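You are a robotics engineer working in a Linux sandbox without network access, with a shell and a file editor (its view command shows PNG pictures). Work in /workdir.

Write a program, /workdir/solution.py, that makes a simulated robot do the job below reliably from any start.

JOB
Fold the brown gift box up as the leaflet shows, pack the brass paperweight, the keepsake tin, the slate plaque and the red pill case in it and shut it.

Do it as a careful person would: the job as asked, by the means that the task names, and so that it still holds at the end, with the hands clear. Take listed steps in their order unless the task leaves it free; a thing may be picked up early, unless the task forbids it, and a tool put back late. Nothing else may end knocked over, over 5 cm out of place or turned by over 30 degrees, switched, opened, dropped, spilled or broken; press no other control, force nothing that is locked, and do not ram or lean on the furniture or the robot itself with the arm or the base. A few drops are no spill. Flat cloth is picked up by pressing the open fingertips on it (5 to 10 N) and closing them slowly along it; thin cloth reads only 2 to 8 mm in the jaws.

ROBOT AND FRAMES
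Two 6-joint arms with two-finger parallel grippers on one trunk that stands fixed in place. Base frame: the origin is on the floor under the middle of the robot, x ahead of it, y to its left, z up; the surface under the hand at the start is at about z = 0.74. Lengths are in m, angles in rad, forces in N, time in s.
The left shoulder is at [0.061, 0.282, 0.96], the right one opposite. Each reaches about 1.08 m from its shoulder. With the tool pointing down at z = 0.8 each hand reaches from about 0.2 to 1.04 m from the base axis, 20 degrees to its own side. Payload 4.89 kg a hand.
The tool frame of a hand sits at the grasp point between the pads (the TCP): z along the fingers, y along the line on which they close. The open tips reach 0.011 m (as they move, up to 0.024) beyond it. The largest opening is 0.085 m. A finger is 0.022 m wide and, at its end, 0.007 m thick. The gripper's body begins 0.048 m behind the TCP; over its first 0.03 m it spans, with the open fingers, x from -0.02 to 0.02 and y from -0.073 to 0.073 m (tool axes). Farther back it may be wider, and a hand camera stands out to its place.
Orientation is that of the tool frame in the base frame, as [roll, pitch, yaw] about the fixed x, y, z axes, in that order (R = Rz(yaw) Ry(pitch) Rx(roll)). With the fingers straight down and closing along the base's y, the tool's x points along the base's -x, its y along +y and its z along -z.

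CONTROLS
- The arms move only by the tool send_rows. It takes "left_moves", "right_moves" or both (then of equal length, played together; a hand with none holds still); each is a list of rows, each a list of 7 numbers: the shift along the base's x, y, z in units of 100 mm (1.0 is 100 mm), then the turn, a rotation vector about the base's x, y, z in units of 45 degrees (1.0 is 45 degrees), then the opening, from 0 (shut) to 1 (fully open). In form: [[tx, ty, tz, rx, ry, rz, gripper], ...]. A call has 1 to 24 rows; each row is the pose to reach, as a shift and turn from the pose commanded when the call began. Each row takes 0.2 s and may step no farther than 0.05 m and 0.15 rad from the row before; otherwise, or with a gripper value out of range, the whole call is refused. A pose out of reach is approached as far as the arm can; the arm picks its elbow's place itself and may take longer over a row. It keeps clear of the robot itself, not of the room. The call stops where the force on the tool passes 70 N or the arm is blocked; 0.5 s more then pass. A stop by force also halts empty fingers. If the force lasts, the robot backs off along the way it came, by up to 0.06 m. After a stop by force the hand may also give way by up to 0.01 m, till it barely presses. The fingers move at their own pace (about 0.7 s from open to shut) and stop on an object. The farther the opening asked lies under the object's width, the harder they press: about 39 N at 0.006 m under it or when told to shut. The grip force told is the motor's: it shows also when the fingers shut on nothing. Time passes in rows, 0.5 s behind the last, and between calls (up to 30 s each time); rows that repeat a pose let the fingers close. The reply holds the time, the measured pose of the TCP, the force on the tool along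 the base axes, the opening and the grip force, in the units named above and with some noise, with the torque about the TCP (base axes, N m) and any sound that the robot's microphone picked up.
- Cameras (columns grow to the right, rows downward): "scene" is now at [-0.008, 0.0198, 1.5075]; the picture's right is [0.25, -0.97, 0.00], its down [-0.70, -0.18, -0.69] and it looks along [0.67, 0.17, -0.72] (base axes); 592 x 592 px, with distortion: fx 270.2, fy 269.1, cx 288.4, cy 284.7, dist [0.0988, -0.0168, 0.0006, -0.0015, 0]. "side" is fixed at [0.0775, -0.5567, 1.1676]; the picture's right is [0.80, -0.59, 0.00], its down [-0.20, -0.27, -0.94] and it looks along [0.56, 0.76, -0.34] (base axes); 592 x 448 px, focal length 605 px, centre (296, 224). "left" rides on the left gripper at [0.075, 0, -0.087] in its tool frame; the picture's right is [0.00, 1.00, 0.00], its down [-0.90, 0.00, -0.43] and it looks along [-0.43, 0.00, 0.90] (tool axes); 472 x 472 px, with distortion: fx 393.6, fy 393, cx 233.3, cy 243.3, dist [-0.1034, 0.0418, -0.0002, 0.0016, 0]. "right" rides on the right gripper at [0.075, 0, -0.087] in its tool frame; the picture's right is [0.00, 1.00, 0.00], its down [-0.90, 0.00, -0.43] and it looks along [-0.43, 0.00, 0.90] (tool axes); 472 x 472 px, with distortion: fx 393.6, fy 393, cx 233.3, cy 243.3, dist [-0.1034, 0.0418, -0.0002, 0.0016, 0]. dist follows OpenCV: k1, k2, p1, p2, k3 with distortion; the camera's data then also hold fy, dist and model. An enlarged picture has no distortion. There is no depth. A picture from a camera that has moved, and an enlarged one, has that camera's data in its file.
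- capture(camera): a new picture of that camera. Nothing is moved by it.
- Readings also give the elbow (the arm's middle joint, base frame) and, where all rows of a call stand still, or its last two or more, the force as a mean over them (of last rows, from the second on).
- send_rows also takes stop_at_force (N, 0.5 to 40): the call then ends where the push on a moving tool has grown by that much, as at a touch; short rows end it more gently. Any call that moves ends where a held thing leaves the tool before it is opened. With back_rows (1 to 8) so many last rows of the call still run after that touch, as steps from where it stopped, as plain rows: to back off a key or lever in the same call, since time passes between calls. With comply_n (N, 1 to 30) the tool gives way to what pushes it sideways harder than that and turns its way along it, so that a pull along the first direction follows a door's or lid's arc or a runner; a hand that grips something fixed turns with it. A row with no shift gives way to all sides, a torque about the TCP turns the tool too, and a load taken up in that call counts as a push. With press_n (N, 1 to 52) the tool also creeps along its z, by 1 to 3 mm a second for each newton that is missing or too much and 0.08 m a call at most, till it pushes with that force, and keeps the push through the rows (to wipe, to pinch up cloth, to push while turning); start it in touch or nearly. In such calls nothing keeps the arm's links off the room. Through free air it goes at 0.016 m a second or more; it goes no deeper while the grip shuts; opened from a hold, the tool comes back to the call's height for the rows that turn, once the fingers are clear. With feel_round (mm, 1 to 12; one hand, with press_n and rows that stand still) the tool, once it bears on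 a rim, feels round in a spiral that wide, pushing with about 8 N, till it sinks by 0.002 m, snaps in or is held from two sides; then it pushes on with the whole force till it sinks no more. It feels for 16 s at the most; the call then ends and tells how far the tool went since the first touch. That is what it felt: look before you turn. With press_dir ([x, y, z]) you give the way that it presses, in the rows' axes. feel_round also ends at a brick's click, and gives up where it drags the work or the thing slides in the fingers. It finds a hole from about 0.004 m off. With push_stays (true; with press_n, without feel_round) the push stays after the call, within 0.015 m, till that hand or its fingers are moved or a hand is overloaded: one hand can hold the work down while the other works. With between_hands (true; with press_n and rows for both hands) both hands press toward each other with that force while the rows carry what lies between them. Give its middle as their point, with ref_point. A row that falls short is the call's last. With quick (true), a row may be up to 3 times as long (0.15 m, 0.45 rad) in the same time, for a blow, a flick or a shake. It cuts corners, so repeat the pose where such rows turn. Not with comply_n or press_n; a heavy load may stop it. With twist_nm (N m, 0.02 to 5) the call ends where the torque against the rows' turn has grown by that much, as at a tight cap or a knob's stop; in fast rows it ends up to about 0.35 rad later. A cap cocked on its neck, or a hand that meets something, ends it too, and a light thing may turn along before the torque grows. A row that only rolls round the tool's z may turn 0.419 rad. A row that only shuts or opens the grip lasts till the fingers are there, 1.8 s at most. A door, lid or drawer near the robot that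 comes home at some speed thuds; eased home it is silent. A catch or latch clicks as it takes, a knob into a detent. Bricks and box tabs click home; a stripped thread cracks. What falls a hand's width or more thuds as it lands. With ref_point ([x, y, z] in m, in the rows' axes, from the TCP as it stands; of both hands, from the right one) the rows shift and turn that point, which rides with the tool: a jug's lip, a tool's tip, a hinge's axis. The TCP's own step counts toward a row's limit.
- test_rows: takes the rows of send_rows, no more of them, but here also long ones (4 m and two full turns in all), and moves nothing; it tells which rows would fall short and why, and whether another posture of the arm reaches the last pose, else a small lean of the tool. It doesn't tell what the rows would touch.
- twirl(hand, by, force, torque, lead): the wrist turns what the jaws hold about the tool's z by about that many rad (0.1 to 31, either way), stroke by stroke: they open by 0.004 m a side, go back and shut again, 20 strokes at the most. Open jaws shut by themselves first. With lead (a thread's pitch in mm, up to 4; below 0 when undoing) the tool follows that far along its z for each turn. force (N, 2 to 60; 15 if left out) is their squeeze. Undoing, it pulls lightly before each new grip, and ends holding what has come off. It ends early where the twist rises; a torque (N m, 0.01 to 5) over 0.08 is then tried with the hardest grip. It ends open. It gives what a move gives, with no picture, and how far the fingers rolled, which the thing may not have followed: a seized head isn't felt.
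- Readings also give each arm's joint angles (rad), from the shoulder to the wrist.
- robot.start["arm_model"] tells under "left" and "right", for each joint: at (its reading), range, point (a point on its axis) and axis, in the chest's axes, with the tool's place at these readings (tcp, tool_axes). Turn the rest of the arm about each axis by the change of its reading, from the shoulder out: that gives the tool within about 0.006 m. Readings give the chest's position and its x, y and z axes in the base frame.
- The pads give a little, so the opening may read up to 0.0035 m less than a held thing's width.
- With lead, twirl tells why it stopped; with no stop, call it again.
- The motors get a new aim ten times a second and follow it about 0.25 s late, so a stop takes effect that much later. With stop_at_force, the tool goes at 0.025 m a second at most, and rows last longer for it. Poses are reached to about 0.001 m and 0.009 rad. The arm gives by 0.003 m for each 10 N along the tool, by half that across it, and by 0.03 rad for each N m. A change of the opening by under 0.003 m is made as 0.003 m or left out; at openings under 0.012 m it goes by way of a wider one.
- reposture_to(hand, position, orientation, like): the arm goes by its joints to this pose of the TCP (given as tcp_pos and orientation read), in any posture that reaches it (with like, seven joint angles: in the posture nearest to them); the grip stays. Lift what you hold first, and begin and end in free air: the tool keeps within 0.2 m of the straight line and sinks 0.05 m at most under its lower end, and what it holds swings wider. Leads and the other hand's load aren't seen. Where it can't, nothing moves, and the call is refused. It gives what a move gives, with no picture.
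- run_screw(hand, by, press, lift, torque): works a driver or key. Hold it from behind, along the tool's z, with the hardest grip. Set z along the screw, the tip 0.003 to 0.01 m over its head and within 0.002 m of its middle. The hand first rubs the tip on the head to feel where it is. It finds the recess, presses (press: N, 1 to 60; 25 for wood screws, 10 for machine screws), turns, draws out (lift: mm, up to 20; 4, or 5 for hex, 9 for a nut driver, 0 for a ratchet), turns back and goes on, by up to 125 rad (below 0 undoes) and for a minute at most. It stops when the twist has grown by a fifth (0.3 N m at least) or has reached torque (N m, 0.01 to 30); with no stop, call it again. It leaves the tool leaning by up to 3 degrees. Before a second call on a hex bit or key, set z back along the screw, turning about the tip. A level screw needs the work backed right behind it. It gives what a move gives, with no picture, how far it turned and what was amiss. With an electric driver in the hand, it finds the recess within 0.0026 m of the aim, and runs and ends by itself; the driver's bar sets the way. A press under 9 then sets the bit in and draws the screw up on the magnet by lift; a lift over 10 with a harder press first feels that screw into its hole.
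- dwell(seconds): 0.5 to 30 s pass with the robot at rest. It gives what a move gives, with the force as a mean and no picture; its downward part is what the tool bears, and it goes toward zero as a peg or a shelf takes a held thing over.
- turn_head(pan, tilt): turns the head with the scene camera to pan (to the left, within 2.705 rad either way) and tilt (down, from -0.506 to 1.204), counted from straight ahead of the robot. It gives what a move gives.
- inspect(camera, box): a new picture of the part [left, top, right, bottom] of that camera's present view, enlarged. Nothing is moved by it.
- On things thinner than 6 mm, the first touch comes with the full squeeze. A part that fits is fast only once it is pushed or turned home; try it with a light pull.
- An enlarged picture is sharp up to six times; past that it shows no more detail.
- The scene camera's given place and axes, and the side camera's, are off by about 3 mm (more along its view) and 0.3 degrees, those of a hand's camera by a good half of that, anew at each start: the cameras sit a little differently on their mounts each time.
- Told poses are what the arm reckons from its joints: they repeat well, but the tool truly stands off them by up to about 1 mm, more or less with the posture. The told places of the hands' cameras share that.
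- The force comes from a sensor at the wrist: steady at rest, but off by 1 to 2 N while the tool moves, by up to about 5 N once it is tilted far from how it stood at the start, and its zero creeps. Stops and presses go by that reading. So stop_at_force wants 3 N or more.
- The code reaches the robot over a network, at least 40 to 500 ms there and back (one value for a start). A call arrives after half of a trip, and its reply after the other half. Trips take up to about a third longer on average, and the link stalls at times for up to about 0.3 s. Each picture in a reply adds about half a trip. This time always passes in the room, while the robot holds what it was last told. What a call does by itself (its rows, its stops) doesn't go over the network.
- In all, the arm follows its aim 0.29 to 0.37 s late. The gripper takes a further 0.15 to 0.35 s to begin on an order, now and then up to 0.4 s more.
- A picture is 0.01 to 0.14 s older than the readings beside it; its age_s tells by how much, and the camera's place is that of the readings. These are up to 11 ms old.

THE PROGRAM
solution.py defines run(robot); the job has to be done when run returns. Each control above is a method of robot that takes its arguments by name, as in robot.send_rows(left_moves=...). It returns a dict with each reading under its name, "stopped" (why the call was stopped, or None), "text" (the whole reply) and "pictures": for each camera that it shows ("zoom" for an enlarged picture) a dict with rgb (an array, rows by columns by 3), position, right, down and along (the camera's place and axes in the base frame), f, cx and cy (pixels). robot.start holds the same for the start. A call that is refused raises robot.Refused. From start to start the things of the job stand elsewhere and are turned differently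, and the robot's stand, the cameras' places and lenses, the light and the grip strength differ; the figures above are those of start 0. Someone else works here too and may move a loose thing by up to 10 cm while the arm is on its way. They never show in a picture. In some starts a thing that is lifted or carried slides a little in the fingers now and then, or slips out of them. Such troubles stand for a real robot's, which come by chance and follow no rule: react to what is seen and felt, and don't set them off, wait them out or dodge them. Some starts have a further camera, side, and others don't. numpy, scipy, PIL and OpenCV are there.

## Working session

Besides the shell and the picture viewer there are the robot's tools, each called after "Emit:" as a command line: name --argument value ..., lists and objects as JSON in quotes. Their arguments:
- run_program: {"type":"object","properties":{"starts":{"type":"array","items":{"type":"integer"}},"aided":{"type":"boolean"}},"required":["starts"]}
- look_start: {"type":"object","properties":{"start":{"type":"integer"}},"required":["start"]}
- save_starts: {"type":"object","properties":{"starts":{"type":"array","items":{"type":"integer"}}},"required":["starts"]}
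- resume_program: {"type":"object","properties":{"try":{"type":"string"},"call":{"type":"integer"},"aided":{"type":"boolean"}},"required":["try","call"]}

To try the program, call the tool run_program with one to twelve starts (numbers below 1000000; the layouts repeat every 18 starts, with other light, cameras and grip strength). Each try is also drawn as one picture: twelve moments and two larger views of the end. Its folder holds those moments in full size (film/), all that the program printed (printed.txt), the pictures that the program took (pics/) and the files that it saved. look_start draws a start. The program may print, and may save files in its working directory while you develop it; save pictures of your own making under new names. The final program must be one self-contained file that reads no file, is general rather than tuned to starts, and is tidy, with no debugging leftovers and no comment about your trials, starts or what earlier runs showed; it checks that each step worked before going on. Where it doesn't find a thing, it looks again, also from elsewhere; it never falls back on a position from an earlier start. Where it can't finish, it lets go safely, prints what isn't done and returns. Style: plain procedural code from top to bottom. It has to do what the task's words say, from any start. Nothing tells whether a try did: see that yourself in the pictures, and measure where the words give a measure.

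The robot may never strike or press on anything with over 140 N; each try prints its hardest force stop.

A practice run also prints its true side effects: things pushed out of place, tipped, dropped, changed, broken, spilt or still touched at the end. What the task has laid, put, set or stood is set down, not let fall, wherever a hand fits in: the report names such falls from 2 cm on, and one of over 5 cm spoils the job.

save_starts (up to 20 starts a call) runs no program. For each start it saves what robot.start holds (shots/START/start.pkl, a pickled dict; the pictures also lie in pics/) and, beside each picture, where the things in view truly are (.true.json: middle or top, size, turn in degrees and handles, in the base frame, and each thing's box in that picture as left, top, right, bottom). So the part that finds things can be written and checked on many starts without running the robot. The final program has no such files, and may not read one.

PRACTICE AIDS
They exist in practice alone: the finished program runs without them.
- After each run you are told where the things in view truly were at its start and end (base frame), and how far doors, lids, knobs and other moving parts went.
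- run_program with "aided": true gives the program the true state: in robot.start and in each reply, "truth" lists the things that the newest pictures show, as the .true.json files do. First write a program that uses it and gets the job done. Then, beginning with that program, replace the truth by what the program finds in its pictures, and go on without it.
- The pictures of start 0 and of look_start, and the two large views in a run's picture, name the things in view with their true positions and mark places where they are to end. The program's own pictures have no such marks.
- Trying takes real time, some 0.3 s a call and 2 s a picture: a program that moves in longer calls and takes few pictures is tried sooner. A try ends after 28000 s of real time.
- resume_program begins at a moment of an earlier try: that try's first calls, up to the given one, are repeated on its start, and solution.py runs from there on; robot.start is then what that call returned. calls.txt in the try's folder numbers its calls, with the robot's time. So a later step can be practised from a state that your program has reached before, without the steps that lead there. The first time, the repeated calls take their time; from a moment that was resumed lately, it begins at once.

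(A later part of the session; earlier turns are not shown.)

```bash
cd /workdir; ls; ls runs | tail -20; wc -l dev/p*.py
```

```text
__pycache__
dev
pics
runs
shots
solution.py
start0
025_start2
026_start2
027_start2
028_start2
029_start2
030_start2
031_start2
032_start2
033_start2
034_start2
035_start0
035_start10
035_start14
035_start15
036_start18
036_start20
036_start29
036_start33
036_start4
036_start7
  269 dev/p1_base.py
  258 dev/p2_see.py
  205 dev/p3_prep.py
  270 dev/p4_fold.py
   68 dev/p5_run.py
 1070 total
```

```bash
cd /workdir; cat dev/p1_base.py dev/p2_see.py
```

```text
"""Folds the gift box as its leaflet shows, packs the four gifts and shuts it.

Lengths are in mm and angles in degrees. The box frame lies under the middle of the box's floor:
u points to its right side, v to its lid, z up. A side s is 1 for right and -1 for left.
A pose is (position of the TCP, axes of the tool, opening).
"""
from types import SimpleNamespace

import cv2
import numpy as np
from scipy.spatial.transform import Rotation

TABLE = 740.0
CARD = 3.0
DOWN = (0, 0, -1)
HAND = {1: 'right', -1: 'left'}
SIDE = {1: 'right side', -1: 'left side'}
WING = {1: 'right wing', -1: 'left wing'}
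EAR = {(1, 1): 'right back ear', (1, -1): 'right front ear', (-1, 1): 'left back ear', (-1, -1): 'left front ear'}

# Each panel: the panel it hangs on, a point of their crease, the way out from it, and its outline.
# The floor and the back wall each count their bend from the table, about the crease between them.
PANELS = {
    'floor': (None, (0, 76.5), (0, -1), [(86.5, -76.5), (86.5, 76.5), (-86.5, 76.5), (-86.5, -76.5)]),
    'front wall': ('floor', (0, -76.5), (0, -1), [(87.2, -76.5), (87.2, -128.3), (-87.2, -128.3), (-87.2, -76.5)]),
    'wall top': ('front wall', (0, -128.3), (0, -1), [(83, -128.3), (83, -135), (-83, -135), (-83, -128.3)]),
    'inner wall': ('wall top', (0, -135), (0, -1), [(82.5, -135), (80.3, -183.5), (-80.3, -183.5), (-82.5, -135)]),
    'back wall': (None, (0, 76.5), (0, 1), [(86, 76.5), (86, 128.3), (-86, 128.3), (-86, 76.5)]),
    'lid': ('back wall', (0, 128.3), (0, 1), [(82, 128.3), (82, 270), (-82, 270), (-82, 128.3)]),
    'flap': ('lid', (0, 270), (0, 1), [(76.5, 270), (76.5, 295), (65, 312.5), (-65, 312.5), (-76.5, 295), (-76.5, 270)]),
    **{SIDE[s]: ('floor', (s * 86.5, 0), (s, 0), [(s * 86.5, -74), (s * 136.3, -74), (s * 136.3, 74), (s * 86.5, 74)])
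       for s in HAND},
    **{EAR[s, e]: (SIDE[s], (0, e * 73.5), (0, e), [(s * u, e * v) for u, v in (
        (88.8, 73.5), (134.5, 73.5), (134.5, 112.5), (125, 132.5), (88.8, 132.5))]) for s, e in EAR},
    **{WING[s]: ('lid', (s * 82, 0), (s, 0), [(s * u, v) for u, v in (
        (82, 135), (100, 146), (114, 162), (123.8, 181.5), (123.8, 247), (82, 263))]) for s in HAND},
}
MIDDLE = np.array([0, 63.0, 0])

# Each gift: length, width, height, and its place (u, v) in the box.
GIFTS = {
    'brass paperweight': (42, 42, 17, (0, 31)),
    'keepsake tin': (50, 50, 18, (0, -25)),
    'slate plaque': (50, 40, 17, (-50, 2)),
    'red pill case': (66, 40, 17, (50, 2)),
}

# Where the middle of the blank is turned, and where the floor lies for folding the body and the lid.
TURNING_PLACE = np.array([530.0, 80.0])
BODY_PLACE = np.array([515.0, 70.0])
LID_PLACE = np.array([470.0, 60.0])
WORK_YAW = -90.0

S = SimpleNamespace()


# ---------------------------------------------------------------- geometry

def sin(a):
    return np.sin(np.radians(a))


def cos(a):
    return np.cos(np.radians(a))


def tan(a):
    return np.tan(np.radians(a))


def norm(v):
    return np.linalg.norm(v, axis=-1)


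def unit(v):
    return np.asarray(v, float) / norm(v)


def wrapped(a, period=360):
    return (a + period / 2) % period - period / 2


def rotation(vector):
    return cv2.Rodrigues(np.asarray(vector, float))[0]


def rotation_vector(axes):
    return Rotation.from_matrix(axes).as_rotvec()


def yawed(a):
    return rotation([0, 0, np.radians(a)])


def set_box(xy, yaw):
    S.origin, S.yaw, S.axes = np.array([xy[0], xy[1], TABLE]), wrapped(yaw), yawed(yaw)


def place(p):
    """From the box frame to the base frame."""
    return S.origin + np.asarray(p, float) @ S.axes.T


def prism(outline, height):
    return np.array([(x, y, z) for z in (0, height) for x, y in outline], float)


def box_solids(xy, yaw, bends):
    """The corners of every panel, for a box that lies at xy and has its creases bent so."""
    frames = {None: (yawed(yaw), np.array([xy[0], xy[1], TABLE]))}
    solids = []
    for name, (parent, root, out, outline) in PANELS.items():
        axes, origin = frames[parent]
        root = np.array([*root, CARD / 2])
        bent = axes @ rotation(np.radians(bends.get(name, 0)) * np.array([out[1], -out[0], 0]))
        frames[name] = bent, origin + axes @ root - bent @ root
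        solids.append(prism(outline, CARD) @ bent.T + frames[name][1])
    return solids


def gift_solid(name, xy, yaw, base=0.0):
    length, width, height, _ = GIFTS[name]
    if length == width:
        outline = [(length / 2 * cos(a), length / 2 * sin(a)) for a in range(0, 360, 15)]
    else:
        outline = [(a * length / 2, b * width / 2) for a, b in ((1, 1), (-1, 1), (-1, -1), (1, -1))]
    return prism(outline, height) @ yawed(yaw).T + [xy[0], xy[1], TABLE + base]


# ---------------------------------------------------------------- moving the hands

def measured(s):
    return (np.array(S.reply[HAND[s] + '_tcp_pos']) * 1000,
            Rotation.from_euler('xyz', S.reply[HAND[s] + '_orientation']).as_matrix())


def force(s):
    return np.array(S.reply[HAND[s] + '_ft_force'])


def gap(s):
    return S.reply[HAND[s] + '_opening'] * 1000


def tip_length(opening):
    """How far the fingertips reach beyond the TCP."""
    return np.sqrt(57.5 ** 2 - (opening / 2 - 5.7) ** 2) - 32.8


def pose(p, along, camera, opening=0.0, dx=0.0):
    """The fingertips at p (or their point dx toward the camera), all in the box frame."""
    z = unit(along)
    x = unit(camera - z * (z @ camera))
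    axes = S.axes @ np.column_stack([x, np.cross(z, x), z])
    return place(p) - axes @ [dx, 0, tip_length(opening)], axes, opening


def upright(xy, z, azimuth, opening):
    """The fingertips z over the table point xy, the camera on the side given by azimuth."""
    return np.array([xy[0], xy[1], TABLE + z + tip_length(opening)]), yawed(azimuth) @ np.diag([1.0, -1, -1]), opening


def shifted(q, by):
    return q[0] + by, q[1], q[2]


def opened(q, opening):
    return q[0], q[1], opening


def over(q, z=130):
    return shifted(q, [0, 0, max(0, TABLE + z - q[0][2])])


def raised(s, z=130):
    return over(S.aim[s], z)


def bearing(s, axes):
    """The camera's azimuth, counted within the wrist's range."""
    stop = 25 if s > 0 else -20
    return (np.degrees(np.arctan2(axes[1, 0], axes[0, 0])) - stop) % 360 + stop


def rows_through(s, poses, step):
    """Cuts the way through the poses into rows, turning the wrist the way that it is free to go."""
    rows, last = [], S.aim[s]
    for goal in poses:
        a, b = bearing(s, last[1]), bearing(s, goal[1])
        halfway = (last[0] + goal[0]) / 2, upright((0, 0), 0, (a + b) / 2, 0)[1], goal[2]
        for q in [halfway, goal] if abs(a - b) > 150 else [goal]:
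            shift, turn = q[0] - last[0], rotation_vector(q[1] @ last[1].T)
            n = int(np.ceil(max(norm(shift) / step, norm(turn) / 0.145, 1e-3)))
            rows += [(last[0] + shift * i / n, rotation(turn * i / n) @ last[1], q[2]) for i in range(1, n + 1)]
            last = q
    return rows


def move(plan, step=45.0, **options):
    """Takes each hand of the plan through its poses. False after a light stop; a hard one raises RuntimeError."""
    for s in plan:
        if norm(measured(s)[0] - S.aim[s][0]) > 2.5 + 0.6 * norm(force(s)):
            S.aim[s] = (*measured(s), S.aim[s][2])
    rows = {s: rows_through(s, poses, step) for s, poses in plan.items()}
    count = max(map(len, rows.values()))
    for first in range(0, count, 24):
        moves = {}
        for s in rows:
            part = (rows[s] + rows[s][-1:] * count)[first:min(count, first + 24)]
            position, axes, _ = S.aim[s]
            moves[HAND[s] + '_moves'] = [[*((p - position) / 100).tolist(),
                                          *(rotation_vector(r @ axes.T) / (np.pi / 4)).tolist(),
                                          float(np.clip(g / 85, 0, 1))] for p, r, g in part]
            S.aim[s] = part[-1]
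        S.reply = S.robot.send_rows(**moves, **options)
        stopped = S.reply['stopped']
        short = [s for s in HAND if stopped or HAND[s] + ' hand out of reach' in S.reply['text']]
        for s in short:
            S.aim[s] = (*measured(s), S.aim[s][2])
        if stopped and ('left the tool' in stopped or 'as much as was asked' in stopped):
            return False
        if short:
            raise RuntimeError(stopped or 'a pose was out of reach')
    return True


def wait(seconds):
    S.reply = S.robot.dwell(seconds=seconds)


def park(*sides, z=200):
    """Out to the sides, clear of the box and of the head camera's view of it."""
    goals = {s: upright((480, 70 - s * 300), z, -s * 90, S.aim[s][2]) for s in sides}
    plan = {s: [raised(s, min(z, 150)), q] for s, q in goals.items() if norm(q[0] - S.aim[s][0]) > 20}
    if plan:
        move(plan)


def stand_back(*sides):
    """Clear of the head camera's view of the whole table."""
    move({s: [raised(s, 200), upright((380, -s * 420), 260, -s * 90, 85)] for s in sides})


def leaning(s, u, v, z=CARD, lean=25):
    """Hand s shut, the edge of its fingertips at (u, v, z), leaning out to its own side."""
    return pose((u, v, z), (-s * sin(lean), 0, -cos(lean)), (s, 0, 0), dx=11)


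def pressing(q, push):
    """The pose to ask for, so that the arm's give makes it press down with about that force at q."""
    return shifted(q, np.array([-0.11, 0, -0.44]) * push - [0, 0, 1])


def take_hold(s, q):
    """Hand s pins the card at q, unless it does so already, and the other hand then makes way."""
    if norm(measured(s)[0] - q[0]) > 25:
        move({s: [raised(s, 150), over(q, 150), shifted(q, [0, 0, 30]), shifted(q, [0, 0, 6])]})
        S.pin = pressing(q, 28)
    if force(s)[2] < 18:
        move({s: [S.pin]}, step=5)
    park(-s)


def work(s, poses):
    """Moves hand s while the other one pins the card. A stop eases that hand too, so it then presses anew."""
    if not move({s: poses}):
        move({-s: [S.pin]}, step=5)
        move({s: poses[-1:]})


# ---------------------------------------------------------------- seeing

def project(picture, points):
    d = points / 1000 - picture['position']
    depth = np.maximum(d @ picture['along'], 1e-3)
    x, y = d @ picture['right'] / depth, d @ picture['down'] / depth
    if picture.get('dist') is not None:
        k1, k2, p1, p2, k3 = picture['dist']
        r2 = np.minimum(x * x + y * y, 2.5)
        gain = 1 + r2 * (k1 + r2 * (k2 + r2 * k3))
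        x, y = (x * gain + 2 * p1 * x * y + p2 * (r2 + 2 * x * x), y * gain + 2 * p2 * x * y + p1 * (r2 + 2 * y * y))
    return np.stack([picture['f'] * x + picture['cx'], picture.get('fy', picture['f']) * y + picture['cy']], -1)


def overhead(picture, centre, half, scale, z=CARD, warp=np.eye(2, 3)):
    """The picture laid out on the level z round centre. The grid is askew, so that no edge runs along it."""
    n = int(2 * half / scale)
    grid = yawed(17)[:2, :2] * scale
    first = centre[:2] - grid @ [n / 2, n / 2]
    xy = np.stack(np.meshgrid(np.arange(n), np.arange(n)), -1) @ grid.T + first
    points = np.dstack([xy @ warp[:, :2].T + warp[:, 2], np.full((n, n), TABLE + z)])
    rgb = cv2.remap(np.asarray(picture['rgb'], np.float32), project(picture, points).astype(np.float32), None, cv2.INTER_LINEAR)
    return SimpleNamespace(rgb=rgb, log=np.log(rgb + 4), seen=rgb.max(2) > 0, xy=xy, z=TABLE + z, scale=scale,
                           first=first, to_grid=np.linalg.inv(grid), eye=np.array(picture['position']) * 1000)


def head_view(centre, half, scale=1.0, z=CARD):
    """An enlarged picture of the head camera, laid out on the table."""
    ring = project(S.lens, np.array([[centre[0] + half * cos(a), centre[1] + half * sin(a), TABLE] for a in range(0, 360, 30)]))
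    size = np.array(S.lens['rgb'].shape[1::-1]) - 1
    side = min(np.ptp(ring, axis=0).max(), size.min())
    corner = np.clip((ring.min(0) + ring.max(0) - side) / 2, 0, size - side)
    reply = S.robot.inspect(camera='scene', box=[int(x) for x in (*corner, *(corner + side))])
    S.picture = reply['pictures']['zoom']
    return overhead(S.picture, centre, half, scale, z, S.warp)


def hand_view(s, centre, half, scale=1.0, z=CARD):
    return overhead(S.robot.capture(camera=HAND[s])['pictures'][HAND[s]], centre, half, scale, z)


def silhouette(view, solids):
    """The cells of the view that the solids cover."""
    mask = np.zeros(view.seen.shape, np.uint8)
    for corners in solids:
        ray = corners - view.eye
        xy = view.eye[:2] + ray[:, :2] * (view.z - view.eye[2]) / ray[:, 2:]
        cells = np.round((xy - view.first) @ view.to_grid.T * 16).astype(np.int32)
        cv2.fillConvexPoly(mask, cv2.convexHull(cells), 1, cv2.LINE_8, 4)
    return mask


def grown(view, mask, by):
    return cv2.distanceTransform((mask == 0).astype(np.uint8), cv2.DIST_L2, 3) * view.scale <= by


def best_fit(view, weight, solids_of, values, steps, rounds=6):
    """Changes the values till the silhouette of solids_of(values) gathers the most weight."""
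    def score(x):
        mask = silhouette(view, solids_of(x))
        return cv2.mean(weight, mask)[0] * cv2.countNonZero(mask)

    values, steps = np.array(values, float), np.diag(np.array(steps, float))
    best = score(values)
    for _ in range(rounds):
        for _ in range(20):
            before = best
            for step in (*steps, *-steps):
                trial = score(values + step)
                if trial > best:
                    values, best = values + step, trial
            if best == before:
                break
        steps /= 2
    return values


def warmth(view):
    return view.log[..., 0] - view.log[..., 2]


def card_weight(view, expected):
    """1 on card, -1 on the table, and 0 where a dark hand or the picture's edge hides both."""
    light = view.log.mean(2)
    inside = view.seen & (expected > 0)
    around = view.seen & grown(view, expected, 60) & ~inside
    card, table = np.percentile(warmth(view)[inside], 70), np.percentile(warmth(view)[around], 40)
    weight = np.clip((2 * warmth(view) - card - table) / max(card - table, 0.2) * 1.5, -1, 1)
    hidden = (light < np.percentile(light[around], 70) - 0.75) & (weight < 0)
    return np.where(view.seen & ~hidden, weight, 0).astype(np.float32)


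def agreement(view, weight, solids):
    """Near 1 if there is card just inside the solids' outline and table just outside."""
    mask = silhouette(view, solids)
    inner, outer = grown(view, 1 - mask, 8) & (mask > 0), grown(view, mask, 8) & (mask == 0)
    return (weight[inner].sum() - weight[outer].sum()) / max(1, np.abs(weight[inner | outer]).sum())


def fit_box(view, *loose):
    """Fits the place of the box, and the bends of the loose panels, to the view. Tells how well it agrees."""
    def solids_of(x):
        return box_solids(x[:2], x[2], {**S.bends, **dict(zip(loose, x[3:]))})

    values = [*S.origin[:2], S.yaw, *(S.bends.get(name, 0) for name in loose)]
    weight = card_weight(view, silhouette(view, solids_of(values)))
    values = best_fit(view, weight, solids_of, values, [8, 8, 3] + [30] * len(loose))
    set_box(values[:2], values[2])
    S.bends.update(zip(loose, values[3:]))
    return agreement(view, weight, solids_of(values))


def search_blank(view):
    """Sets the box to the place and yaw at which the flat blank matches the view best."""
    level = np.median(warmth(view)[view.seen])
    weight = np.clip((warmth(view) - level) / 0.2 - 1, -1, 1) * view.seen
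    n, half = len(weight), int(290 / view.scale)
    middle = view.xy[n // 2, n // 2]
    best = -np.inf
    for yaw in range(0, 360, 4):
        offset = (yawed(yaw) @ MIDDLE)[:2]
        mask = silhouette(view, box_solids(middle - offset, yaw, {}))
        inner, outer = grown(view, 1 - mask, 25) & (mask > 0), grown(view, mask, 25) & (mask == 0)
        pattern = (0.3 * mask + 0.7 * inner - outer)[n // 2 - half:n // 2 + half + 1, n // 2 - half:n // 2 + half + 1]
        _, score, _, (column, row) = cv2.minMaxLoc(cv2.filter2D(weight.astype(np.float32), -1, pattern.astype(np.float32),
                                                                borderType=cv2.BORDER_CONSTANT))
        if score > best:
            best = score
            set_box(view.xy[row, column] - offset, yaw)


def blurred(view, image, by):
    return cv2.GaussianBlur(image.astype(np.float32), (0, 0), max(0.6, by / view.scale))


def slopes(view, blur):
    """The change of the colours' logarithms for each mm, along the columns and along the rows."""
    image = blurred(view, view.log, blur)
    return [cv2.Sobel(image, -1, dx, 1 - dx, scale=1 / 8 / view.scale) for dx in (1, 0)]


def bare_table(view):
    """The cells of plain table top that hang together with those round the box."""
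    across, along = slopes(view, 2)
    plain = (np.sqrt((across ** 2 + along ** 2).mean(2)) < 0.009) & view.seen
    plain = ~grown(view, ~plain, 5)
    box = silhouette(view, box_solids(S.origin, S.yaw, S.bends))
    labels = cv2.connectedComponents((plain & (box == 0)).astype(np.uint8), connectivity=4)[1]
    counts = np.bincount(labels[grown(view, box, 50)])
    counts[0] = 0
    return np.isin(labels, np.flatnonzero(counts > 0.1 * counts.sum()))


def match_gift(view, name, allowed, yaws):
    """Where, among the allowed cells, the gift's outline and colour match best: (match, xy, yaw)."""
    length, width, _, _ = GIFTS[name]
    across, along = slopes(view, 0.7)
    xx, yy, xy = (across ** 2).mean(2), (along ** 2).mean(2), (across * along).mean(2)
    strength = xx + yy + 0.012 ** 2
    edges = (xx - yy) / strength, 2 * xy / strength
    cool = view.seen & (warmth(view) <= np.percentile(warmth(view)[view.seen], 50))
    tint = view.log - np.median(view.log[cool], axis=0)
    red = np.clip((tint[..., 0] - tint[..., 1] - 0.3) / 0.3, 0, 1)
    yellow = np.clip((tint[..., 1] - tint[..., 2] - 0.3) / 0.2, 0, 1) * (1 - red)
    grey = np.clip(2 - (tint[..., 0] - tint[..., 2]) / 0.17, 0, 1)
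    colour = {'red pill case': red, 'brass paperweight': yellow}.get(name, grey)
    colour = np.minimum(1, blurred(view, colour, width / 4) * 2) * allowed
    n = int(length * 0.75 / view.scale)
    offsets = view.xy[:2 * n + 1, :2 * n + 1] - view.xy[n, n]
    best = (0, None, None)
    for yaw in yaws if length > width else [0]:
        local = np.abs(offsets @ yawed(yaw)[:2, :2]) - [length / 2, width / 2]
        outside = local.max(2) if length > width else norm(offsets) - length / 2
        rim = np.exp(-0.5 * ((outside + 0.5) / max(1.0, view.scale * 0.7)) ** 2)
        angle = 2 * np.arctan2(*np.gradient(outside))
        match = sum(cv2.filter2D(e, -1, (rim * f(angle) / rim.sum()).astype(np.float32)) for e, f in zip(edges, (np.cos, np.sin)))
        _, score, _, (column, row) = cv2.minMaxLoc(match * colour)
        if score > best[0]:
            best = score, view.xy[row, column], yaw
    return best


def track_box(*loose):
    """Finds the box anew with the head camera, and with it the bends of the loose panels."""
    if fit_box(head_view(place(MIDDLE), 310), *loose) < 0.55:
        raise RuntimeError('the box is not where or as it should be')


def find_blank():
    """Looks for the flat blank, with other poses of the head if need be."""
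    stand_back(*HAND)
    for pan in (0.1, 0.5, -0.4):
        S.reply = S.robot.turn_head(pan=pan, tilt=0.9)
        S.lens, S.warp, S.bends = S.robot.capture(camera='scene')['pictures']['scene'], np.eye(2, 3), {}
        search_blank(overhead(S.lens, np.array([600.0, 100.0]), 600, 4))
        if fit_box(head_view(place(MIDDLE), 310)) > 0.6:
            return True
    return False


def note_gifts(view):
    """Adds the gifts that the view shows on the table or in the box to those found."""
    allowed = silhouette(view, [S.table]) * view.seen
    for name in ('red pill case', 'brass paperweight', 'keepsake tin', 'slate plaque'):
        if name not in S.gifts:
            for xy, _ in S.gifts.values():
                allowed[norm(view.xy - xy) < 35] = 0
            match, xy, yaw = match_gift(view, name, allowed, range(0, 180, 6))
            if match > 0.5:
                S.gifts[name] = xy, yaw


def find_gifts():
    """Finds the gifts with the head camera, and looks for missing ones from above. Gives the head's view."""
    stand_back(*HAND)
    view = head_view(np.array([620.0, 0.0]), 420, 1.6, 17)
    if S.table is None:
        outline = cv2.convexHull(view.xy[bare_table(view)].astype(np.float32))[:, 0]
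        S.table = np.column_stack([outline, np.full(len(outline), view.z)])
    S.gifts = {}
    note_gifts(view)
    for s, xy in ((1, (720, -130)), (1, (480, -130)), (1, (480, 80)), (-1, (700, 100)), (-1, (480, 300))):
        if len(S.gifts) < len(GIFTS):
            move({s: [upright(xy, 320, -s * 90, 85)]})
            note_gifts(hand_view(s, np.array(xy, float), 300, 1.2, 17))
            stand_back(s)
    return view


def calibrate():
    """Corrects the cameras by the flat blank, as the right hand's camera sees it from two opposite sides."""
    stand_back(*HAND)
    track_box()
    middle = place(MIDDLE)
    head = overhead(S.picture, middle, 310, 1.0)
    seen = []
    for azimuth in (-90, 90):
        move({1: [upright(middle[:2] + [0, 90 * sin(azimuth)], 320, azimuth, 85)]})
        if fit_box(hand_view(1, middle, 310)) < 0.6:
            return False
        seen.append(np.array([*S.origin[:2], S.yaw]))
    x, y, yaw = np.mean(seen, axis=0)
    set_box((x, y), yaw)
    S.hand_error[1] = yawed(90)[:2, :2] @ (seen[0] - seen[1])[:2] / 2
    solids = box_solids((x, y), yaw, {})

    def warp_of(p):
        stretch = np.reshape(p[2:], (2, 2))
        return np.column_stack([np.eye(2) + stretch, p[:2] - stretch @ middle[:2]])

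    def seen_as(p):
        return [np.column_stack([c[:, :2] @ warp_of(p)[:, :2].T + warp_of(p)[:, 2], c[:, 2]]) for c in solids]

    S.warp = warp_of(best_fit(head, card_weight(head, silhouette(head, solids)), seen_as, np.zeros(6), [6, 6] + [0.02] * 4))
    park(1)
    return True
```

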